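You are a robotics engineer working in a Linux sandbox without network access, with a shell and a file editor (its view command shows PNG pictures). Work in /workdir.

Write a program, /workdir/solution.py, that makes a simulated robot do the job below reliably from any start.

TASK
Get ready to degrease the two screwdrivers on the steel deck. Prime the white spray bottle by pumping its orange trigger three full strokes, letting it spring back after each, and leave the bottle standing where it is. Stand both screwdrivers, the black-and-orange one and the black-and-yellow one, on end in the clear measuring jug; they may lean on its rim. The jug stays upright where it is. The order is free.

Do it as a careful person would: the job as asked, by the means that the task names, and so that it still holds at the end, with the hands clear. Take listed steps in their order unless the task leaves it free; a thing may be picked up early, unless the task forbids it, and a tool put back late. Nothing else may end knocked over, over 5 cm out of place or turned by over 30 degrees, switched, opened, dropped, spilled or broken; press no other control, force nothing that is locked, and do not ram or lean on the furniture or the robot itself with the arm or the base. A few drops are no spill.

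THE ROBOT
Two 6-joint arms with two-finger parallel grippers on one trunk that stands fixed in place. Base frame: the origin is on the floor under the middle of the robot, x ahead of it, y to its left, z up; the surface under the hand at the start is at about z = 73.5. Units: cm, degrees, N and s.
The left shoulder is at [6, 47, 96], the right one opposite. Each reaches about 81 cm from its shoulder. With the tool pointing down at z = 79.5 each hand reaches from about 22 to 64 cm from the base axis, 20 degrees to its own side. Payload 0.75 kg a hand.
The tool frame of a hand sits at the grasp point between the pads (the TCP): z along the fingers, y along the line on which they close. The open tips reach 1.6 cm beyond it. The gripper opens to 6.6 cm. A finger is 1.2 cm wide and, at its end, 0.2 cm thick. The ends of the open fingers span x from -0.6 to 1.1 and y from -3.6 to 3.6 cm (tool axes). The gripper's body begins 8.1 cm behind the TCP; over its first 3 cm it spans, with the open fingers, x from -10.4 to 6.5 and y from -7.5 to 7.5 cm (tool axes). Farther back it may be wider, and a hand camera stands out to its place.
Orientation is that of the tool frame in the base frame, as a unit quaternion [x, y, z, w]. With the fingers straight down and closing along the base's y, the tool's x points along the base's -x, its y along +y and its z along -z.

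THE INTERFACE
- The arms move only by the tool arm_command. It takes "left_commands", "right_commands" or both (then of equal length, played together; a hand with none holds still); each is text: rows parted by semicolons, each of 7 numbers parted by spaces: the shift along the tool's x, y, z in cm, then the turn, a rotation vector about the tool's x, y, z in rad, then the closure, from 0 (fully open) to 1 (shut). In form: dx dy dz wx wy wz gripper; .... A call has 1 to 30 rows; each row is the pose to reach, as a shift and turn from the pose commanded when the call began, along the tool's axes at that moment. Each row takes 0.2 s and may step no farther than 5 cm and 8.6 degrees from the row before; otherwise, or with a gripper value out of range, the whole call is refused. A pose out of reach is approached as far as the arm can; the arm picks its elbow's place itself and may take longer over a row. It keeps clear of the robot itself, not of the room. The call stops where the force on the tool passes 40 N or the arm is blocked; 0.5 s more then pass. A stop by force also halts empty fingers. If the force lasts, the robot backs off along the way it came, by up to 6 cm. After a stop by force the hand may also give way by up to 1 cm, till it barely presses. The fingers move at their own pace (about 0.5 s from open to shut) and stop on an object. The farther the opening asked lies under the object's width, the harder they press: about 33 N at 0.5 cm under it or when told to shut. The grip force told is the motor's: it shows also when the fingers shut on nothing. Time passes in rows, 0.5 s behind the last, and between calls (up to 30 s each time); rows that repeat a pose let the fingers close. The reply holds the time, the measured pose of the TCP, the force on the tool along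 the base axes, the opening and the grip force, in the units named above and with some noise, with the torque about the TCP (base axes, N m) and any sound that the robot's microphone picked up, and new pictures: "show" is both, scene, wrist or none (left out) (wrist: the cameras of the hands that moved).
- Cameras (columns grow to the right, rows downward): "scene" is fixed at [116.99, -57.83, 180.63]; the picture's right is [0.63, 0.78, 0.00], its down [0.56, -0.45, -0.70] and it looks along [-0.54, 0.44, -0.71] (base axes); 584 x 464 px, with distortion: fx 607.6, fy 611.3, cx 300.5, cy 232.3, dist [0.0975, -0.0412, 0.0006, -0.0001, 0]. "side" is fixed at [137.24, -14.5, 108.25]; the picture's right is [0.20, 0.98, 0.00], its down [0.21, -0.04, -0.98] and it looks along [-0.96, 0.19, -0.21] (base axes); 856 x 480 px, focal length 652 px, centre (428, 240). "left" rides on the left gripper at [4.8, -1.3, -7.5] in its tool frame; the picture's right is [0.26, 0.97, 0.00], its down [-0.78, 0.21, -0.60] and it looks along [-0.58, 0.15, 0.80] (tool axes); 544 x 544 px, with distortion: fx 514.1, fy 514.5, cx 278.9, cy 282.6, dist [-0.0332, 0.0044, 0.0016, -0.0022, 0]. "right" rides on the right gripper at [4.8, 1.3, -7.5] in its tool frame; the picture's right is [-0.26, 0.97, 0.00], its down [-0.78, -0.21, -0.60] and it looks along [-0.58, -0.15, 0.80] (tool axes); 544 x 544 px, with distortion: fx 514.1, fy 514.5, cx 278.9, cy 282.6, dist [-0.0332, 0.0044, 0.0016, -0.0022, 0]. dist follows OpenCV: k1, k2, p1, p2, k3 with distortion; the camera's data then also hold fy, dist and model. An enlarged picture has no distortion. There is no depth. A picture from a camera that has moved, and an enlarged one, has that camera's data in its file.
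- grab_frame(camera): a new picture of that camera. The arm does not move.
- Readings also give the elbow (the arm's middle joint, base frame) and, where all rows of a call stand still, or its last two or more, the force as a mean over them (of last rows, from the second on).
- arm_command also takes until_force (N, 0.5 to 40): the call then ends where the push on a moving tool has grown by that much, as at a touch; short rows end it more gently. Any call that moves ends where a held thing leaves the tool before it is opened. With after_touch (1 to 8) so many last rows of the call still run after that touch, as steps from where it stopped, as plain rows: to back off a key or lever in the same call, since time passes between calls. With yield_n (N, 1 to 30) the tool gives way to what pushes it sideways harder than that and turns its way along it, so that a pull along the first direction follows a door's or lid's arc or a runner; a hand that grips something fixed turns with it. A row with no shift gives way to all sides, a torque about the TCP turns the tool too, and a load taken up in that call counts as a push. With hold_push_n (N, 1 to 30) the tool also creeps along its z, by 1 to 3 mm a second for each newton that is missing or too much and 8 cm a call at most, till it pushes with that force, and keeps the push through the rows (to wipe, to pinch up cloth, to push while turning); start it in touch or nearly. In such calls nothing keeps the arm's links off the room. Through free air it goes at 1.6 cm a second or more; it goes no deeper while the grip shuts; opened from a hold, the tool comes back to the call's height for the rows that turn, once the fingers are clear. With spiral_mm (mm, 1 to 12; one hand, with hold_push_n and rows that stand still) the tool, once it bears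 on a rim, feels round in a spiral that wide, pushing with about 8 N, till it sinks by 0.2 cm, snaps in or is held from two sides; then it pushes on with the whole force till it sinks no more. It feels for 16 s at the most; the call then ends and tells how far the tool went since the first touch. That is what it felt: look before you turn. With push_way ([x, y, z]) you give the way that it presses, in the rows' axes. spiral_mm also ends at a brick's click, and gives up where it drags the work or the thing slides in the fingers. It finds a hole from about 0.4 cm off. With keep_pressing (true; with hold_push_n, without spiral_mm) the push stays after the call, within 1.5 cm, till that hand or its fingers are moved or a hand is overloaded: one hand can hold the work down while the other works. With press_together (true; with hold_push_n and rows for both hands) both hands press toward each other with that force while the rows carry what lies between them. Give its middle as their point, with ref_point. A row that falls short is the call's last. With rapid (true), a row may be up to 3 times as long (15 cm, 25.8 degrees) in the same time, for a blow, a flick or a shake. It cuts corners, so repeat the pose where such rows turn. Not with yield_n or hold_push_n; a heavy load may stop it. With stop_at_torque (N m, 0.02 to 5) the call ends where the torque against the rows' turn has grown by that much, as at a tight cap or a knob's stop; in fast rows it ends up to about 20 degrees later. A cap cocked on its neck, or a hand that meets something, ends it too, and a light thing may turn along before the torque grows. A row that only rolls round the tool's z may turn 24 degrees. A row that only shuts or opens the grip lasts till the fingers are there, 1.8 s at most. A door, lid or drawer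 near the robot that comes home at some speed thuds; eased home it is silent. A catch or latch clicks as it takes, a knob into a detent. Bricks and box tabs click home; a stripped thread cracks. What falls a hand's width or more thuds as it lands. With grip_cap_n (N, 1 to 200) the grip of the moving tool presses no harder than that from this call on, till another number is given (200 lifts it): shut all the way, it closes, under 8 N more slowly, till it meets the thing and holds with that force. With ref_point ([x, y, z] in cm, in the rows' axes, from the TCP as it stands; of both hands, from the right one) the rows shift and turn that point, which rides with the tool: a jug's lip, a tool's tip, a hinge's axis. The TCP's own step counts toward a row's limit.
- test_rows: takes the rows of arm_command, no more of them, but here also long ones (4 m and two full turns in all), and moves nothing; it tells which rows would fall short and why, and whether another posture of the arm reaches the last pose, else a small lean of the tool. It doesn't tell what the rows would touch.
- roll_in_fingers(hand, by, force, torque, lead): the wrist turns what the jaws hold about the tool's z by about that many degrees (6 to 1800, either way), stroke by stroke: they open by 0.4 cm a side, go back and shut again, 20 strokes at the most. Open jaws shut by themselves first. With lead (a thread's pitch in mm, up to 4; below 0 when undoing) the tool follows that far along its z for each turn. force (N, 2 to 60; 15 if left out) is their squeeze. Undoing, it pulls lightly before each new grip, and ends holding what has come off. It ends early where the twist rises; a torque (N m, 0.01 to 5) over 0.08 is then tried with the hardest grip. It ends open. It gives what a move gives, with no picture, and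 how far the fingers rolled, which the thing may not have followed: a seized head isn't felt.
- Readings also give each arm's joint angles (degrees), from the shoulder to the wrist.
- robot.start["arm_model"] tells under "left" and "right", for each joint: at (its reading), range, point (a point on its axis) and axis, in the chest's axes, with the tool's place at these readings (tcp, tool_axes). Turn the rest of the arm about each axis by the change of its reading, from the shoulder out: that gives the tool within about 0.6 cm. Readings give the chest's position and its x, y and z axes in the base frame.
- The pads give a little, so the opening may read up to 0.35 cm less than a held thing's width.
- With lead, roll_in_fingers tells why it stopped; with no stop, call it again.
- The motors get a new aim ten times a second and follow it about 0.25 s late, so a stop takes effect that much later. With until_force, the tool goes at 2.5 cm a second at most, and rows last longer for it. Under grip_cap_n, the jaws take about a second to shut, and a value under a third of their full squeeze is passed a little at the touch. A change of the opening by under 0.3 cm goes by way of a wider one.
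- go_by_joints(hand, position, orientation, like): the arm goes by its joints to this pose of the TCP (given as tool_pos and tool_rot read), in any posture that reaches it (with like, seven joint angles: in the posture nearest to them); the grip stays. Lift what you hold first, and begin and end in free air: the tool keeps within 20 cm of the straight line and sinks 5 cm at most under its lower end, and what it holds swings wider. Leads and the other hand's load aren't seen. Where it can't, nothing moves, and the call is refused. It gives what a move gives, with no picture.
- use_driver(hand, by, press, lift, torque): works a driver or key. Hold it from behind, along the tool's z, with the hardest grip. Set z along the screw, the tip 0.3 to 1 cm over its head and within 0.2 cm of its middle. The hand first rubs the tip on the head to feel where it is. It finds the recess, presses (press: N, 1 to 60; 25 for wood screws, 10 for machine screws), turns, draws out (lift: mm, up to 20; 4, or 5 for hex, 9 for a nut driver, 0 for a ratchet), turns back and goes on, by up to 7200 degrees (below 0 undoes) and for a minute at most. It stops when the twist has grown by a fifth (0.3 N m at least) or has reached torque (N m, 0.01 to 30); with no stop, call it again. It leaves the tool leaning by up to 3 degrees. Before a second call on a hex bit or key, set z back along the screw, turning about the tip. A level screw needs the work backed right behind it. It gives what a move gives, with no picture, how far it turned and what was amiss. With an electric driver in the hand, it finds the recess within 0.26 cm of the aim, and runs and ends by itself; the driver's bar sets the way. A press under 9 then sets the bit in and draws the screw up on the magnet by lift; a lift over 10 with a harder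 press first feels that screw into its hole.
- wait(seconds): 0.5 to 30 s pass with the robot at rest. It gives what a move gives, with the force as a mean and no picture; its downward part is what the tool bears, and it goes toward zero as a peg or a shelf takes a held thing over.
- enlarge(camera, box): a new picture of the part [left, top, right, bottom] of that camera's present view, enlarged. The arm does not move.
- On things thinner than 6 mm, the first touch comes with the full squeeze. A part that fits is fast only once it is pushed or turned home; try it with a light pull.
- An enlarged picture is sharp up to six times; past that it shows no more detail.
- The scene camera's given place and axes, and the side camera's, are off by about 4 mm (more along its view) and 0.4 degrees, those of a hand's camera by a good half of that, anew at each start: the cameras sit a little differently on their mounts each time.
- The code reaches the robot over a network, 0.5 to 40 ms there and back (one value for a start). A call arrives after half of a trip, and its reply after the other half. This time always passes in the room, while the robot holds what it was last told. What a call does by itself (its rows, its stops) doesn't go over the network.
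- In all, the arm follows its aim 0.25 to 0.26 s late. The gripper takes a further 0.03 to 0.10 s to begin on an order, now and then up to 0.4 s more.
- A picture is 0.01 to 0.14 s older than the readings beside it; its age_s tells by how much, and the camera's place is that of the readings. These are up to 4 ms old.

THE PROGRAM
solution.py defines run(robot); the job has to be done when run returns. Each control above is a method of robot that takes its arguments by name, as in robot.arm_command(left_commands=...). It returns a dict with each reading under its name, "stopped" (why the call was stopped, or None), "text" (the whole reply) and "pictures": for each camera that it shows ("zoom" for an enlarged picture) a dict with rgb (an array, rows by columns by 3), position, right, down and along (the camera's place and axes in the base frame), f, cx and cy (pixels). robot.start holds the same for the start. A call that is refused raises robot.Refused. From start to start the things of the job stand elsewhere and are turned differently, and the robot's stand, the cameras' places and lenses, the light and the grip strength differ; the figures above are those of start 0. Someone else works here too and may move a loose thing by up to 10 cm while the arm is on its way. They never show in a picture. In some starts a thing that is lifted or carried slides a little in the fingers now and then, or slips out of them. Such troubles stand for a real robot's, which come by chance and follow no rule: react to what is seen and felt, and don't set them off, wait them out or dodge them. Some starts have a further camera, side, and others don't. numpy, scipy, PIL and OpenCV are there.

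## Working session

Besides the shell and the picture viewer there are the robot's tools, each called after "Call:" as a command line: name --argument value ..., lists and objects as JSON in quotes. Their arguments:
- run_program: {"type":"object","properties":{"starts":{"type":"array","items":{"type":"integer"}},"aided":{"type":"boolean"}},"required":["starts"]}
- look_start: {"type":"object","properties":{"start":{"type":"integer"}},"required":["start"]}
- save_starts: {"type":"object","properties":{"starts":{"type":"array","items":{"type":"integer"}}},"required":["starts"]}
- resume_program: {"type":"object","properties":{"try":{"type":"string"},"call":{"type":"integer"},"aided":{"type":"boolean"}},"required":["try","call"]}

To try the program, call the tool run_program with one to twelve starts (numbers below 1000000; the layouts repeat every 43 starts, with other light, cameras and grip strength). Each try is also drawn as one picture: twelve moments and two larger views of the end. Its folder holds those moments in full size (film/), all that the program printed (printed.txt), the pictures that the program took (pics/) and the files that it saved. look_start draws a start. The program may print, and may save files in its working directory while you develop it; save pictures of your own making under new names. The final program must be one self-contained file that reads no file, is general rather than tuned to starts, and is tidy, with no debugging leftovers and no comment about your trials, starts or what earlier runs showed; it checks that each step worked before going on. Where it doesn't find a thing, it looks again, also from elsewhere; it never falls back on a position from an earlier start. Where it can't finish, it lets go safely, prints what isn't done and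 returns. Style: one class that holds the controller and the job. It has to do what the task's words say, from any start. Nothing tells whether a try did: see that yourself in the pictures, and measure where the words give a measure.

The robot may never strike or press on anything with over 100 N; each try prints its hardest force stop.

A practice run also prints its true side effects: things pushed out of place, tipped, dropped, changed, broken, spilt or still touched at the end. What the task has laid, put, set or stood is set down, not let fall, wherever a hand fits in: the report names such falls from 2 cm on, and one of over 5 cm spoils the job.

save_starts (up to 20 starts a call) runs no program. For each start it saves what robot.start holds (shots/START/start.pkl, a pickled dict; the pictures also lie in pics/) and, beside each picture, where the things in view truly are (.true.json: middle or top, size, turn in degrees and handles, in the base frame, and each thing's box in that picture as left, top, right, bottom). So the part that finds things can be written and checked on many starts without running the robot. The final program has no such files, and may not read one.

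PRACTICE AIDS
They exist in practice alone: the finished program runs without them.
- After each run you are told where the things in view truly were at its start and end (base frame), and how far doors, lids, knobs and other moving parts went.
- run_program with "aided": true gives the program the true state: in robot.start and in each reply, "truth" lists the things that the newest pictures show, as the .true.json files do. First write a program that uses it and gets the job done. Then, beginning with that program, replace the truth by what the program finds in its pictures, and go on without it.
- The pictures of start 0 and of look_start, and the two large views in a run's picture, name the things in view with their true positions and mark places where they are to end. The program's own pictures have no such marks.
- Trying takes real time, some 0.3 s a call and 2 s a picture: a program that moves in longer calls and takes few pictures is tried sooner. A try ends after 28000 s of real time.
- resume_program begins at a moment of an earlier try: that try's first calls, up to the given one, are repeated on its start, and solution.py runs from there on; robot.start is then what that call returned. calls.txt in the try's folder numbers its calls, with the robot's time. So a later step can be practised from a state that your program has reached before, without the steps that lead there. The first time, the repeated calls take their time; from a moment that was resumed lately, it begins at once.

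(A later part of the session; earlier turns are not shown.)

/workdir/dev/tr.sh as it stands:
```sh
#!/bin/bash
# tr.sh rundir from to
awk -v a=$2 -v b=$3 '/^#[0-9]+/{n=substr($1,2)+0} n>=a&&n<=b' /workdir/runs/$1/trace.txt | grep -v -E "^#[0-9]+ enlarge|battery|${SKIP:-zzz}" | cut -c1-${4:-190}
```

```bash
cd /workdir; head -30 runs/017_start66/printed.txt | cut -c1-200; SKIP='sight ' dev/tr.sh 017_start66 55 165 200 | cut -c1-180
```

```text
#64 pick orange right m 33.9 way -1 tilt 0 roll 0 g -1.8 o 6.6
Trouble: the orange screwdriver was lost from sight.
  (at #74 in stand)
#82 pick orange right m 33.4 way -1 tilt 0 roll 0 g -1.8 o 5.4
#98 STOP stopped in row 1 (right hand): the force on the tool passed its limit at 40 N (the readings are from after the
#100 slid [-0.4 -0.1  0.8] [-0.  3.  1.]
Trouble: the jug is not where it was.
  (at #121 in stand)
#133 searched ['jug'] missing {'orange screwdriver'}
Trouble: the jug is not to be seen under the screwdriver.
  (at #144 in stand)
#156 searched ['jug'] missing {'orange screwdriver'}
Trouble: the orange screwdriver is not in the fingers.
  (at #157 in stand)
#187 searched ['orange', 'jug'] missing {'orange screwdriver'}
Trouble: the orange screwdriver was not found.
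  (at #187 in stand)
#214 searched ['orange', 'jug'] missing {'orange screwdriver'}
Trouble: the orange screwdriver was not found.
  (at #214 in stand)
#222 pick yellow right m 35.1 way -1 tilt 0 roll 0 g -1.8 o 6.6
#298 searched ['bottle', 'jug', 'orange', 'yellow'] missing {'orange screwdriver'}
Trouble: the orange screwdriver was not found.
  (at #298 in check_all)
#324 searched ['orange', 'jug'] missing {'orange screwdriver'}
Trouble: the orange screwdriver was not found.
  (at #324 in stand)
#350 searched ['orange', 'jug'] missing {'orange screwdriver'}
Trouble: the orange screwdriver was not found.
  (at #350 in stand)
STEP park ['left']
STEP park ['right']
STEP park ['left']
STEP park ['right']
STEP stand ['orange screwdriver']
#59 grab_frame scene
#64 pick orange right m 33.9 way -1 tilt 0 roll 0 g -1.8 o 6.6
#65 t82 r 10 [ 31.8  -36.39  88.2 ] miss [ 0.01 -0.03  0.32] o 6.59 0.1 F [0.3, -0.7, 7.4]
#66 grab_frame scene
#72 grab_frame right
#73 t87 r 8 [ 36.09 -37.12  81.1 ] miss [0.29 0.   0.51] o 6.59 0.1 F [-12.0, -2.2, 3.2]
#74 grab_frame right
      truth cross screwdriver [49.1, -29.9, 74.7] 7.0 101 [72.1, 77.4] [[43.5, -30.5, 75.1]]
    track orange screwdriver score 0.00 shown 1.00 [ 38.34 -37.28  74.85] yaw -3 [0. 0. 0.] [0. 0. 0.]
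Trouble: the orange screwdriver was lost from sight.
  (at #74 in stand)
STEP recover ['left']
STEP recover ['right']
#75 t90 r 13 [ 31.73 -36.37  88.2 ] miss [-0.07  0.02 -0.  ] o 6.59 0.0 F [13.9, 4.2, -5.4]
#76 t93 r 10 [ 27.   -46.93 105.86] miss [ 0.    0.07 -0.14] o 6.59 0.1 F [1.5, 1.8, -9.5]
STEP stand ['orange screwdriver']
#77 grab_frame scene
#82 pick orange right m 33.4 way -1 tilt 0 roll 0 g -1.8 o 5.4
#83 t103 r 11 [ 37.25 -30.89  88.08] miss [0.02 0.07 0.2 ] o 6.59 0.0 F [-9.8, -5.5, 1.6]
#84 grab_frame scene
#90 grab_frame right
#91 t108 r 9 [ 41.85 -31.47  79.37] miss [0.09 0.02 0.26] o 6.59 0.1 F [-12.8, -3.4, 4.6]
#92 grab_frame right
    track orange screwdriver score 0.77 shown 1.00 [ 44.22 -30.58  74.11] yaw 8 [-0.4   0.49  0.62] [-0.24 -0.52 -0.09]
#94 t112 r 9 [ 42.56 -30.86  75.11] miss [ 0.14 -0.03  0.42] o 5.41 0.4 F [-12.8, -4.2, 13.9]
#95 t113 r 3 [ 42.59 -30.86  75.09] miss [ 0.17 -0.03  0.4 ] o 5.42 0.8 F [-18.6, -7.2, 21.3]
#96 t115 r 3 [ 42.6  -30.87  75.08] miss [ 0.18 -0.04  0.39] o 5.42 1.3 F [-1.2, -1.1, 25.2]
#97 t116 r 3 [ 42.59 -30.85  75.08] miss [ 0.17 -0.02  0.39] o 5.45 1.0 F [-3.7, -3.5, 26.7]
#98 STOP stopped in row 1 (right hand): the force on the tool passed its limit at 40 N (the readings are from after the
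#99 t120 r 13 [ 42.42 -30.92  83.06] miss [-0.19 -0.07 -0.04] o 2.62 32.6 F [2.4, 0.8, -10.1]
#100 grab_frame right
      truth cross screwdriver [49.0, -30.0, 82.6] 8.0 101 [79.9, 85.3] [[43.4, -30.7, 83.0]]
    match orange screwdriver score 0.74 shown 1.00 [ 43.58 -30.86  82.81] yaw 9 [ 0.38 -0.12 -0.85] [ 0.38  3.4  -0.78]
    load [-1.15 -0.11  0.29] change [-0.44 -0.11  0.75] [-0.38  3.4   0.78]
#100 slid [-0.4 -0.1  0.8] [-0.  3.  1.]
#101 grab_frame scene
      truth cross screwdriver [49.0, -30.0, 82.6] 8.0 101 [79.9, 85.3] [[43.4, -30.7, 83.1]]
      truth cross screwdriver [49.0, -30.0, 82.6] 8.0 101 [80.0, 85.3] [[43.4, -30.7, 83.1]]
      truth cross screwdriver [49.0, -30.0, 82.7] 8.0 101 [80.0, 85.3] [[43.4, -30.7, 83.1]]
#105 t130 r 29 [ 61.76 -11.84 106.55] miss [ 0.69 -0.35 -1.38] o 2.44 32.8 F [3.7, 1.3, 5.2]
#106 grab_frame right
      truth cross screwdriver [64.4, -5.8, 102.0] 67.0 67 [95.5, 108.5] [[62.5, -10.5, 104.5]]
      truth jug 168.0
      truth measuring jug [60.8, -6.4, 80.7] 168.0 0 [73.5, 88.0] [[52.9, -4.7, 81.5]]
    match orange screwdriver score 0.02 shown 1.00 [ 61.5  -11.48 105.25] yaw -175 [-0.15 -0.02  0.15] [ 0.04 -1.28  0.22]
    match orange screwdriver score 0.05 shown 1.00 [ 61.54 -11.54 105.87] yaw -136 [-0.89 -0.07 -0.08] [ 0.2  -0.84 -0.31]
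    match orange screwdriver score 0.04 shown 0.75 [ 61.23 -11.97 105.74] yaw -138 [ 0.21 -0.07  0.12] [-0.37 -0.62  0.78]
    match orange screwdriver score -0.03 shown 0.44 [ 60.38 -12.59 104.36] yaw -138 [-0.03 -0.15  0.06] [-0.32  0.7   0.76]
    match orange screwdriver score -0.02 shown 0.76 [ 61.79 -11.58 106.68] yaw -148 [-0.14 -0.01 -0.07] [ 0.01  0.22 -0.04]
    match orange screwdriver score 0.04 shown 1.00 [ 61.53 -11.62 105.76] yaw -152 [ 0.37 -0.01  0.19] [-0.13  2.33  0.77]
    match orange screwdriver score 0.01 shown 0.97 [ 60.96 -11.81 104.41] yaw -153 [ 0.39 -0.11  0.2 ] [-0.07  3.    0.75]
    match orange screwdriver score 0.14 shown 0.50 [ 62.12 -11.44 107.62] yaw -179 [ 0.8  -0.01  0.13] [0.04 0.1  0.1 ]
    match orange screwdriver score 0.02 shown 1.00 [ 61.5  -11.48 105.25] yaw -175 [-0.15 -0.02  0.15] [ 0.04 -1.28  0.22]
    match orange screwdriver score 0.10 shown 0.94 [ 61.2  -11.48 104.04] yaw 177 [ 0.1  -0.02  0.07] [-0.03  0.89  0.38]
    match orange screwdriver score 0.00 shown 0.91 [ 61.73 -11.65 106.77] yaw 130 [-0.16 -0.04 -0.02] [-0.09 -4.07 -0.38]
    match orange screwdriver score 0.00 shown 1.00 [ 61.72 -11.31 105.77] yaw 117 [ 0.31 -0.04  0.01] [-0.02 -0.87  0.03]
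    match orange screwdriver score 0.02 shown 0.95 [ 61.72 -10.78 104.5 ] yaw 108 [ 0.5  -0.07  0.13] [0.12 1.83 0.21]
    match orange screwdriver score 0.09 shown 0.84 [ 61.34 -12.15 105.57] yaw 84 [-1.47  0.15 -0.3 ] [-0.21 -2.08 -0.28]
    match orange screwdriver score 0.19 shown 0.87 [ 61.3  -11.57 104.4 ] yaw 87 [-1.28  0.05 -0.38] [ 0.21 -2.95  0.32]
    match orange screwdriver score 0.20 shown 0.99 [ 61.46 -10.96 103.45] yaw 88 [-0.82  0.05 -0.35] [ 0.38 -3.45  0.4 ]
    load [-1.15 -0.11  0.29] change [0. 0. 0.] [0. 0. 0.]
#107 grab_frame scene
      truth cross screwdriver [64.4, -5.8, 101.9] 67.0 67 [95.4, 108.5] [[62.5, -10.5, 104.5]]
      truth cross screwdriver [64.4, -5.8, 101.9] 67.0 66 [95.4, 108.5] [[62.5, -10.5, 104.4]]
      truth cross screwdriver [64.4, -5.8, 101.9] 67.0 66 [95.4, 108.4] [[62.5, -10.5, 104.4]]
      truth cross screwdriver [64.4, -5.8, 101.9] 67.0 66 [95.3, 108.4] [[62.5, -10.5, 104.4]]
#113 t145 r 50 [ 59.84  -9.04 109.74] miss [-0.44 -0.04  1.85] o 2.33 33.4 F [-8.5, -6.9, -1.4]
#114 grab_frame right
      truth cross screwdriver [67.5, -6.7, 107.5] 18.0 68 [104.4, 110.5] [[62.2, -8.6, 107.9]]
      truth measuring jug [52.8, -15.0, 80.7] 150.0 0 [73.5, 88.0] [[45.9, -11.1, 81.5]]
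    match orange screwdriver score -0.00 shown 1.00 [ 59.96  -8.74 108.86] yaw 94 [ 0.25  0.05 -0.06] [-0.02 -2.13 -0.52]
    match orange screwdriver score 0.03 shown 0.63 [ 60.    -8.88 110.49] yaw 171 [ 0.49 -0.14 -0.12] [ 0.43  2.34 -0.77]
    match orange screwdriver score 0.08 shown 0.73 [ 59.44  -8.75 108.95] yaw 173 [ 0.28 -0.08  0.04] [-0.21 -1.87  0.42]
    match orange screwdriver score 0.12 shown 0.46 [ 58.94  -8.37 107.21] yaw 166 [-0.15 -0.11  0.18] [-0.89  1.73  2.11]
    match orange screwdriver score -0.00 shown 0.81 [ 60.17  -8.73 109.89] yaw 151 [-0.18 -0.11  0.12] [ 0.16 -0.98 -0.6 ]
    match orange screwdriver score 0.03 shown 1.00 [ 59.79  -8.66 108.81] yaw 148 [ 0.19 -0.06  0.06] [ 0.08 -0.11 -0.25]
    match orange screwdriver score 0.05 shown 0.57 [ 59.02  -8.28 107.01] yaw 145 [-0.22 -0.13 -0.27] [-0.37 -1.05  2.23]
    match orange screwdriver score 0.06 shown 0.57 [ 60.09  -8.89 110.6 ] yaw 78 [ 0.47 -0.14  0.11] [ 0.05  1.41 -0.59]
    match orange screwdriver score -0.00 shown 1.00 [ 59.96  -8.74 108.86] yaw 94 [ 0.25  0.05 -0.06] [-0.02 -2.13 -0.52]
    match orange screwdriver score 0.06 shown 0.94 [ 60.39  -8.05 106.73] yaw 68 [-0.52 -0.01  0.13] [-0.01  4.87  0.13]
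    match orange screwdriver score 0.03 shown 1.00 [ 59.69  -8.83 109.74] yaw 49 [-0.43 -0.1  -0.21] [-0.02 -1.89 -0.36]
    match orange screwdriver score 0.02 shown 1.00 [ 60.31  -8.52 108.88] yaw 50 [ 0.12 -0.05  0.04] [ 0.21 -1.81  0.52]
    match orange screwdriver score 0.09 shown 0.90 [ 60.7   -7.91 107.22] yaw 43 [-0.34 -0.08 -0.23] [0.83 6.18 1.95]
    match orange screwdriver score -0.04 shown 0.98 [ 59.8   -9.04 110.28] yaw 37 [ 0.13 -0.   -0.08] [-0.2  -7.1  -0.26]
    match orange screwdriver score 0.04 shown 0.82 [ 60.3   -8.26 107.91] yaw 38 [-1.02 -0.07 -0.13] [ 0.6  -4.66  0.92]
    match orange screwdriver score 0.02 shown 0.91 [ 60.99  -7.95 107.22] yaw 38 [-0.39 -0.03 -0.08] [ 0.36 -5.67  0.55]
    load [-1.15 -0.11  0.29] change [0. 0. 0.] [0. 0. 0.]
#115 grab_frame scene
      truth cross screwdriver [67.5, -6.7, 107.5] 18.0 68 [104.4, 110.5] [[62.2, -8.5, 108.0]]
      truth jug 150.0
      truth cross screwdriver [67.5, -6.7, 107.5] 18.0 68 [104.5, 110.5] [[62.2, -8.5, 108.0]]
      truth cross screwdriver [67.5, -6.7, 107.5] 18.0 68 [104.5, 110.6] [[62.2, -8.5, 108.0]]
#120 grab_frame right
    match orange screwdriver score 0.01 shown 1.00 [ 59.99  -8.71 108.91] yaw 95 [ 0.29  0.02 -0.02] [-0.01 -2.18 -0.23]
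    match orange screwdriver score 0.01 shown 0.74 [ 60.16  -8.82 110.28] yaw 175 [ 0.29 -0.1   0.04] [ 0.86  0.78 -1.53]
    match orange screwdriver score 0.09 shown 0.67 [ 59.26  -8.77 109.04] yaw 174 [ 0.35 -0.13 -0.11] [-0.29 -3.25  0.67]
    match orange screwdriver score 0.04 shown 0.45 [ 58.9   -8.27 107.04] yaw 162 [-0.3  -0.15  0.06] [-1.07  4.13  2.57]
    match orange screwdriver score -0.01 shown 0.81 [ 60.16  -8.72 109.94] yaw 150 [-0.14 -0.13  0.12] [ 0.21 -0.63 -0.7 ]
    match orange screwdriver score 0.01 shown 1.00 [ 59.93  -8.64 108.88] yaw 141 [ 0.26 -0.03  0.17] [-0.12  1.51  0.59]
    match orange screwdriver score 0.06 shown 0.79 [ 59.4   -8.16 107.  ] yaw 135 [-0.22 -0.14 -0.04] [-0.26  2.58  2.18]
    match orange screwdriver score 0.06 shown 0.57 [ 60.09  -8.85 110.67] yaw 77 [ 0.53 -0.19  0.12] [-0.01  1.56 -1.04]
    match orange screwdriver score 0.01 shown 1.00 [ 59.99  -8.71 108.91] yaw 95 [ 0.29  0.02 -0.02] [-0.01 -2.18 -0.23]
    match orange screwdriver score 0.09 shown 0.94 [ 60.28  -8.1  106.8 ] yaw 68 [-0.46  0.03 -0.01] [0.1  5.45 0.9 ]
    match orange screwdriver score 0.00 shown 1.00 [ 59.61  -8.88 109.86] yaw 48 [-0.3  -0.11 -0.29] [ 0.03 -1.43 -0.07]
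    match orange screwdriver score 0.02 shown 1.00 [ 60.29  -8.51 108.94] yaw 49 [ 0.17 -0.08  0.01] [ 0.18 -1.3   0.47]
    match orange screwdriver score 0.10 shown 0.93 [ 60.83  -7.89 107.16] yaw 44 [-0.4  -0.03 -0.09] [0.89 5.96 2.2 ]
    match orange screwdriver score -0.07 shown 0.99 [ 59.73  -8.92 109.75] yaw 35 [-0.41 -0.02 -0.09] [ 0.08 -3.15  0.18]
    match orange screwdriver score 0.06 shown 0.80 [ 60.15  -8.4  108.03] yaw 35 [-0.89 -0.03 -0.33] [-0.08 -3.37 -0.14]
    match orange screwdriver score 0.04 shown 0.94 [ 61.1   -8.04 107.22] yaw 37 [-0.4   0.07 -0.04] [ 0.21 -4.51  0.48]
    load [-1.15 -0.11  0.29] change [0. 0. 0.] [0. 0. 0.]
    sight_rim jug score 0.00 shown 0.00 [61.79 -3.01 73.5 ] yaw 0 [0. 0. 0.] [0. 0. 0.]
    sight_rim jug score -0.01 shown 1.00 [61.79 -6.01 73.5 ] yaw 0 [0. 0. 0.] [0. 0. 0.]
Trouble: the jug is not where it was.
  (at #121 in stand)
STEP recover ['left']
STEP recover ['right']
STEP check_grip ['right']
STEP stand ['orange screwdriver']
#122 grab_frame right
    match orange screwdriver score 0.02 shown 1.00 [ 60.05  -8.6  108.84] yaw 100 [ 0.2  -0.07  0.08] [-0.02 -3.5  -1.04]
    match orange screwdriver score -0.01 shown 0.74 [ 60.09  -8.84 110.32] yaw 176 [ 0.34 -0.11 -0.04] [ 0.86 -0.21 -1.6 ]
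    match orange screwdriver score 0.07 shown 0.67 [ 59.25  -8.77 109.08] yaw 174 [ 0.39 -0.14 -0.12] [-0.31 -3.36  0.66]
    match orange screwdriver score 0.05 shown 0.44 [ 58.87  -8.28 107.09] yaw 164 [-0.27 -0.16  0.09] [-1.04  2.78  2.52]
    match orange screwdriver score -0.01 shown 0.82 [ 60.07  -8.77 109.99] yaw 159 [-0.06 -0.11  0.  ] [ 0.4  -3.17 -1.52]
    match orange screwdriver score 0.05 shown 1.00 [ 59.8   -8.6  108.86] yaw 148 [ 0.23 -0.12  0.1 ] [ 0.13 -0.32  0.07]
    match orange screwdriver score 0.03 shown 0.93 [ 59.73  -8.21 106.88] yaw 127 [-0.3  -0.07  0.11] [-0.07  5.76  0.08]
    match orange screwdriver score 0.05 shown 0.58 [ 60.11  -8.85 110.63] yaw 79 [ 0.49 -0.18  0.14] [ 0.05  1.47 -0.2 ]
    match orange screwdriver score 0.02 shown 1.00 [ 60.05  -8.6  108.84] yaw 100 [ 0.2  -0.07  0.08] [-0.02 -3.5  -1.04]
    match orange screwdriver score 0.08 shown 0.96 [ 60.42  -8.1  106.84] yaw 64 [-0.42  0.05  0.07] [0.09 6.69 0.79]
    match orange screwdriver score -0.01 shown 1.00 [ 59.69  -8.89 109.85] yaw 51 [-0.31 -0.08 -0.22] [ 0.1  -2.1   0.39]
    match orange screwdriver score 0.03 shown 1.00 [ 60.31  -8.5  108.96] yaw 50 [ 0.2  -0.09  0.04] [ 0.22 -1.53  0.48]
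    match orange screwdriver score 0.10 shown 0.93 [ 60.86  -7.91 107.18] yaw 44 [-0.37 -0.01 -0.06] [0.78 5.82 2.27]
    match orange screwdriver score -0.07 shown 0.99 [ 59.73  -8.92 109.82] yaw 35 [-0.36 -0.03 -0.09] [ 0.19 -2.34  0.27]
    match orange screwdriver score 0.04 shown 0.79 [ 60.35  -8.34 108.15] yaw 33 [-0.83 -0.06 -0.17] [-0.06 -0.53 -0.08]
    match orange screwdriver score 0.03 shown 0.92 [ 61.29  -8.06 107.42] yaw 32 [-0.28  0.04 -0.  ] [-0.46 -0.96 -0.66]
    load [-1.15 -0.11  0.29] change [0. 0. 0.] [0. 0. 0.]
#124 t158 r 30 [ 26.86 -46.8  105.77] miss [-0.14  0.2  -0.23] o 2.3 33.3 F [12.3, 1.5, 3.5]
#125 grab_frame scene
      truth cross screwdriver [29.3, -46.6, 97.9] -3.0 91 [87.5, 108.2] [[28.7, -46.5, 103.5]]
      truth cross screwdriver [29.3, -46.6, 97.9] -3.0 91 [87.5, 108.2] [[28.6, -46.5, 103.5]]
      truth cross screwdriver [29.3, -46.6, 97.8] -3.0 91 [87.5, 108.2] [[28.6, -46.5, 103.5]]
#130 t163 l 14 [ 27.13  12.21 105.93] miss [ 0.13  0.21 -0.07] o 6.6 0.0 F [-7.3, 12.6, -7.5]
#131 grab_frame left
      truth cross screwdriver [29.2, -46.6, 97.8] -3.0 91 [87.5, 108.1] [[28.6, -46.6, 103.4]]
#132 t165 l 8 [ 30.18   8.06 105.93] miss [ 0.18  0.06 -0.07] o 6.6 0.0 F [-10.9, 16.6, -8.7]
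#133 grab_frame left
      truth cross screwdriver [29.2, -46.6, 97.8] -3.0 91 [87.4, 108.1] [[28.5, -46.6, 103.4]]
#133 searched ['jug'] missing {'orange screwdriver'}
#134 t173 r 28 [ 52.3  -17.12 106.68] miss [-0.01  0.41 -1.25] o 2.3 33.0 F [-10.8, -10.9, -1.0]
#135 grab_frame right
      truth cross screwdriver [59.6, -16.8, 102.6] 4.0 70 [97.5, 107.7] [[54.3, -17.2, 104.3]]
    match orange screwdriver score 0.00 shown 1.00 [ 52.12 -16.85 105.71] yaw 141 [ 0.15  0.03 -0.17] [-0.02 -4.91  0.28]
    match orange screwdriver score -0.03 shown 1.00 [ 52.79 -17.02 106.55] yaw 167 [-0.24  0.05  0.16] [-0.2  -1.47  0.3 ]
    match orange screwdriver score 0.06 shown 0.67 [ 51.7  -16.8  105.15] yaw 167 [-0.51  0.08  0.04] [-0.09 -0.78  0.22]
    match orange screwdriver score 0.08 shown 0.50 [ 51.16 -16.5  104.12] yaw 164 [-0.23 -0.05  0.1 ] [ 0.02  6.06 -0.01]
    match orange screwdriver score -0.02 shown 0.70 [ 52.6  -17.04 106.88] yaw 157 [-0.04  0.   -0.02] [-0.07 -0.11  0.3 ]
    match orange screwdriver score -0.00 shown 1.00 [ 52.24 -16.87 105.78] yaw 153 [0.26 0.03 0.07] [-0.09  3.29  0.35]
    match orange screwdriver score 0.04 shown 0.74 [ 51.36 -16.53 103.99] yaw 158 [-0.22  0.   -0.1 ] [ 0.04  0.21 -0.18]
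    match orange screwdriver score 0.03 shown 0.68 [ 52.7  -17.07 107.07] yaw 123 [0.09 0.   0.13] [0.02 1.07 0.2 ]
    match orange screwdriver score 0.00 shown 1.00 [ 52.12 -16.85 105.71] yaw 141 [ 0.15  0.03 -0.17] [-0.02 -4.91  0.28]
    match orange screwdriver score 0.09 shown 0.97 [ 52.02 -16.56 103.67] yaw 133 [-0.4   0.11  0.03] [-0.03 -2.05  0.51]
    match orange screwdriver score 0.01 shown 1.00 [ 52.05 -17.07 106.71] yaw 69 [-0.41  0.08 -0.38] [ 0.08 -3.58  0.47]
    match orange screwdriver score 0.02 shown 0.99 [ 52.54 -16.76 105.49] yaw 62 [-0.11 -0.03 -0.06] [ 0.08 -2.3   0.25]
    match orange screwdriver score 0.10 shown 0.89 [ 52.82 -16.46 104.11] yaw 46 [-0.08 -0.07 -0.13] [0.19 2.23 0.55]
    match orange screwdriver score -0.07 shown 1.00 [ 52.32 -17.09 107.03] yaw 28 [-0.06  0.04 -0.09] [-0.59 -7.08 -0.94]
    match orange screwdriver score 0.10 shown 0.84 [ 52.22 -16.69 104.75] yaw 30 [-1.04  0.05 -0.46] [ 0.3  -5.01  0.81]
    match orange screwdriver score 0.03 shown 0.91 [ 53.12 -16.56 104.  ] yaw 33 [-0.22  0.03 -0.04] [ 0.07 -7.67  0.2 ]
    load [-1.15 -0.11  0.29] change [0. 0. 0.] [0. 0. 0.]
#136 grab_frame scene
      truth cross screwdriver [59.6, -16.7, 102.6] 4.0 70 [97.5, 107.7] [[54.3, -17.1, 104.3]]
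      truth cross screwdriver [59.6, -16.6, 102.6] 4.0 70 [97.5, 107.7] [[54.3, -17.1, 104.3]]
      truth cross screwdriver [59.7, -16.6, 102.6] 4.0 70 [97.5, 107.7] [[54.3, -17.1, 104.3]]
#141 grab_frame right
    match orange screwdriver score -0.01 shown 1.00 [ 52.38 -16.89 105.74] yaw 129 [ 0.22  0.07 -0.01] [-0.03 -0.89  0.47]
    match orange screwdriver score -0.00 shown 0.97 [ 52.86 -16.97 106.55] yaw 169 [-0.24  0.    0.23] [ 0.15 -1.94 -0.38]
    match orange screwdriver score 0.07 shown 0.66 [ 51.66 -16.74 105.12] yaw 167 [-0.56  0.03  0.01] [-0.08 -0.61  0.15]
    match orange screwdriver score 0.13 shown 0.55 [ 51.46 -16.24 103.94] yaw 161 [-0.38 -0.19  0.41] [-0.54  6.73  1.59]
    match orange screwdriver score -0.03 shown 0.82 [ 52.51 -16.96 106.64] yaw 159 [-0.3  -0.03 -0.06] [ 0.07 -0.71 -0.23]
    match orange screwdriver score 0.06 shown 1.00 [ 52.19 -16.61 105.29] yaw 153 [-0.26 -0.12  0.13] [-0.04  2.66  0.8 ]
    match orange screwdriver score 0.05 shown 0.73 [ 51.36 -16.44 103.98] yaw 157 [-0.25 -0.09 -0.13] [ 0.07  1.1  -0.28]
    match orange screwdriver score 0.10 shown 0.55 [ 52.68 -17.1  107.47] yaw 132 [ 0.49 -0.04  0.02] [ 0.06 -1.13 -0.33]
    match orange screwdriver score -0.01 shown 1.00 [ 52.38 -16.89 105.74] yaw 129 [ 0.22  0.07 -0.01] [-0.03 -0.89  0.47]
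    match orange screwdriver score 0.10 shown 0.98 [ 52.11 -16.54 103.53] yaw 133 [-0.53  0.08  0.11] [-0.02 -1.43 -0.26]
    match orange screwdriver score 0.01 shown 1.00 [ 52.18 -16.99 106.56] yaw 70 [-0.54  0.03 -0.22] [ 0.12 -3.98  0.19]
    match orange screwdriver score 0.00 shown 0.98 [ 52.49 -16.71 105.36] yaw 58 [-0.27 -0.04 -0.12] [ 0.21 -1.05  0.66]
    match orange screwdriver score 0.11 shown 0.93 [ 52.9  -16.42 103.83] yaw 48 [-0.36  0.   -0.02] [0.62 2.69 1.74]
    match orange screwdriver score -0.05 shown 0.96 [ 52.44 -17.06 107.05] yaw 35 [-0.02 -0.    0.01] [ 0.29 -8.57  0.43]
    match orange screwdriver score -0.01 shown 0.87 [ 52.48 -16.72 105.13] yaw 30 [-0.61  0.01 -0.27] [ 0.39 -5.3   0.66]
    match orange screwdriver score 0.05 shown 0.95 [ 53.19 -16.69 104.05] yaw 23 [-0.32  0.15 -0.25] [ 0.16 -0.69  0.3 ]
    load [-1.15 -0.11  0.29] change [0. 0. 0.] [0. 0. 0.]
    sight_rim jug score 0.97 shown 0.19 [ 53.84 -14.57  74.27] yaw 0 [ 1.59 -0.26  0.77] [0.05 0.19 0.01]
    error [ 1.57 -0.26  0.77] handle-jug [-1.58 -2.2  31.26]
#142 t178 r 4 [ 53.89 -17.59 108.15] miss [-0.1   0.23 -0.54] o 2.3 32.8 F [-12.5, -10.7, -3.3]
#143 t179 r 3 [ 54.01 -17.9  108.54] miss [ 0.02 -0.08 -0.15] o 2.3 32.7 F [-1.7, -0.5, -6.7]
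#144 grab_frame right
      truth cross screwdriver [61.4, -17.6, 104.6] 4.0 69 [99.6, 109.6] [[56.0, -18.0, 106.2]]
    match orange screwdriver score -0.02 shown 1.00 [ 54.01 -17.58 107.56] yaw 130 [ 0.16  0.   -0.04] [ 0.   -3.45  0.27]
    match orange screwdriver score -0.02 shown 1.00 [ 54.22 -17.75 108.4 ] yaw 165 [-0.32  0.   -0.12] [ 0.15 -0.81 -0.31]
    match orange screwdriver score 0.02 shown 1.00 [ 53.85 -17.62 107.86] yaw 163 [ 0.41 -0.02  0.24] [-0.08  2.6   0.18]
    match orange screwdriver score 0.04 shown 0.53 [ 52.87 -17.39 105.74] yaw 163 [-0.47  0.18  0.23] [ 0.02  2.64 -0.22]
    match orange screwdriver score -0.02 shown 0.73 [ 54.31 -17.79 108.75] yaw 152 [-0.05 -0.03 -0.02] [-0.06 -0.27  0.33]
    match orange screwdriver score -0.00 shown 1.00 [ 53.89 -17.55 107.46] yaw 151 [ 0.06 -0.01  0.06] [-0.    1.24  0.02]
    match orange screwdriver score 0.01 shown 0.93 [ 53.43 -17.27 105.65] yaw 150 [-0.35  0.07  0.13] [ 0.03  2.61 -0.38]
    match orange screwdriver score 0.09 shown 0.55 [ 54.32 -17.94 109.42] yaw 123 [ 0.57 -0.02 -0.05] [-0.   -0.89 -0.15]
    match orange screwdriver score -0.02 shown 1.00 [ 54.01 -17.58 107.56] yaw 130 [ 0.16  0.   -0.04] [ 0.   -3.45  0.27]
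    match orange screwdriver score 0.06 shown 0.92 [ 54.16 -17.15 105.67] yaw 93 [-0.29 -0.02  0.01] [0.14 5.52 0.98]
    match orange screwdriver score 0.00 shown 1.00 [ 53.9  -17.71 108.41] yaw 67 [-0.56 -0.03 -0.21] [-0.01 -4.18 -0.02]
    match orange screwdriver score 0.01 shown 0.99 [ 54.27 -17.52 107.36] yaw 59 [-0.11 -0.02 -0.08] [ 0.1  -2.12  0.24]
    match orange screwdriver score 0.07 shown 0.90 [ 54.71 -17.2  105.88] yaw 47 [-0.16 -0.04  0.02] [0.23 1.77 0.51]
    match orange screwdriver score -0.07 shown 0.98 [ 54.09 -17.91 108.98] yaw 34 [ 0.05  0.04 -0.05] [-0.03 -8.23  0.12]
    match orange screwdriver score 0.06 shown 0.85 [ 54.27 -17.4  106.45] yaw 29 [-1.16  0.05 -0.15] [ 0.33 -4.39  0.6 ]
    match orange screwdriver score 0.02 shown 0.91 [ 54.87 -17.28 105.94] yaw 34 [-0.19  0.03 -0.07] [ 0.33 -7.37  0.64]
    load [-1.15 -0.11  0.29] change [0. 0. 0.] [0. 0. 0.]
Trouble: the jug is not to be seen under the screwdriver.
  (at #144 in stand)
STEP recover ['left']
#145 t184 l 16 [ 27.07  47.27 105.34] miss [ 0.07  0.27 -0.66] o 6.6 0.0 F [12.0, -1.1, 6.5]
STEP recover ['right']
STEP check_grip ['right']
STEP stand ['orange screwdriver']
#146 grab_frame right
      truth cross screwdriver [61.5, -17.6, 104.9] 4.0 69 [99.9, 109.9] [[56.1, -18.0, 106.5]]
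    match orange screwdriver score -0.01 shown 1.00 [ 54.1  -17.67 107.75] yaw 129 [ 0.11  0.07 -0.01] [-0.01 -3.19 -0.14]
    match orange screwdriver score -0.05 shown 0.90 [ 54.31 -17.86 108.9 ] yaw 164 [-0.06  0.03 -0.12] [ 0.01 -1.26 -0.06]
    match orange screwdriver score 0.02 shown 0.92 [ 53.78 -17.63 108.22] yaw 163 [ 0.49 -0.05  0.12] [-0.11  1.31  0.29]
    match orange screwdriver score 0.00 shown 0.54 [ 52.96 -17.43 105.91] yaw 161 [-0.5   0.22  0.19] [-0.06  4.6  -0.12]
    match orange screwdriver score -0.02 shown 0.69 [ 54.38 -17.86 109.03] yaw 152 [-0.02 -0.   -0.01] [-0.01 -0.13  0.04]
    match orange screwdriver score -0.00 shown 1.00 [ 53.93 -17.57 107.78] yaw 150 [ 0.12 -0.02  0.04] [-0.04  0.77  0.22]
    match orange screwdriver score 0.02 shown 0.95 [ 53.48 -17.25 105.87] yaw 148 [-0.38  0.03  0.07] [ 0.05  3.7  -0.3 ]
    match orange screwdriver score 0.05 shown 0.63 [ 54.39 -17.95 109.29] yaw 112 [0.19 0.03 0.05] [0.05 1.05 0.97]
    match orange screwdriver score -0.01 shown 1.00 [ 54.1  -17.67 107.75] yaw 129 [ 0.11  0.07 -0.01] [-0.01 -3.19 -0.14]
    match orange screwdriver score 0.05 shown 0.92 [ 54.32 -17.15 105.84] yaw 86 [-0.39 -0.02  0.06] [0.1  6.77 1.01]
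    match orange screwdriver score -0.01 shown 1.00 [ 53.94 -17.82 108.86] yaw 74 [-0.35  0.01 -0.27] [ 0.21 -5.65  0.64]
    match orange screwdriver score 0.01 shown 0.98 [ 54.32 -17.49 107.51] yaw 57 [-0.23 -0.05 -0.07] [ 0.17 -1.69  0.44]
    match orange screwdriver score 0.08 shown 0.91 [ 54.69 -17.22 106.1 ] yaw 46 [-0.23 -0.01 -0.08] [0.32 2.46 1.02]
    match orange screwdriver score -0.07 shown 0.98 [ 54.12 -17.92 109.22] yaw 32 [ 0.03  0.03 -0.06] [-0.22 -7.95 -0.27]
    match orange screwdriver score -0.02 shown 0.88 [ 54.32 -17.5  107.18] yaw 32 [-0.66  0.03 -0.2 ] [ 0.29 -6.25  0.55]
    match orange screwdriver score 0.03 shown 0.92 [ 54.92 -17.31 106.2 ] yaw 31 [-0.23  0.03 -0.16] [ 0.35 -5.53  0.59]
    load [-1.15 -0.11  0.29] change [0. 0. 0.] [0. 0. 0.]
#147 t192 r 27 [ 26.96 -46.9  105.78] miss [-0.04  0.1  -0.22] o 2.29 32.9 F [11.9, 0.5, 4.3]
#148 grab_frame scene
      truth cross screwdriver [29.6, -46.8, 97.9] -7.0 90 [87.6, 108.3] [[28.8, -46.7, 103.5]]
      truth cross screwdriver [29.6, -46.8, 97.9] -8.0 90 [87.6, 108.3] [[28.8, -46.7, 103.5]]
      truth cross screwdriver [29.6, -46.8, 97.9] -8.0 90 [87.6, 108.2] [[28.8, -46.7, 103.5]]
#153 t197 l 14 [ 27.13  12.22 105.82] miss [ 0.13  0.22 -0.18] o 6.6 0.0 F [-7.5, 12.7, -6.8]
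#154 grab_frame left
      truth cross screwdriver [29.5, -46.8, 97.8] -8.0 90 [87.5, 108.2] [[28.7, -46.7, 103.4]]
#155 t200 l 8 [ 30.27   8.08 105.84] miss [ 0.27  0.08 -0.16] o 6.6 0.0 F [-10.3, 16.1, -9.1]
#156 grab_frame left
      truth cross screwdriver [29.4, -46.8, 97.8] -8.0 90 [87.5, 108.2] [[28.7, -46.7, 103.4]]
#156 searched ['jug'] missing {'orange screwdriver'}
#157 t209 r 29 [ 50.78 -16.98 106.78] miss [ 0.1   0.24 -1.13] o 1.29 32.8 F [-9.9, -13.3, -1.6]
Trouble: the orange screwdriver is not in the fingers.
  (at #157 in stand)
STEP recover ['left']
#158 t213 l 16 [ 27.2   47.28 105.34] miss [ 0.2   0.28 -0.66] o 6.6 0.0 F [12.2, -1.9, 5.6]
STEP recover ['right']
HEARD thud
#160 t221 r 26 [ 26.96 -47.02 105.86] miss [-0.04 -0.02 -0.14] o 3.54 0.1 F [11.3, 2.5, 5.0]
STEP stand ['orange screwdriver']
#162 grab_frame scene
      truth cross screwdriver [58.1, -17.9, 83.8] -39.0 71 [73.5, 94.0] [[56.6, -16.7, 78.4]]
```

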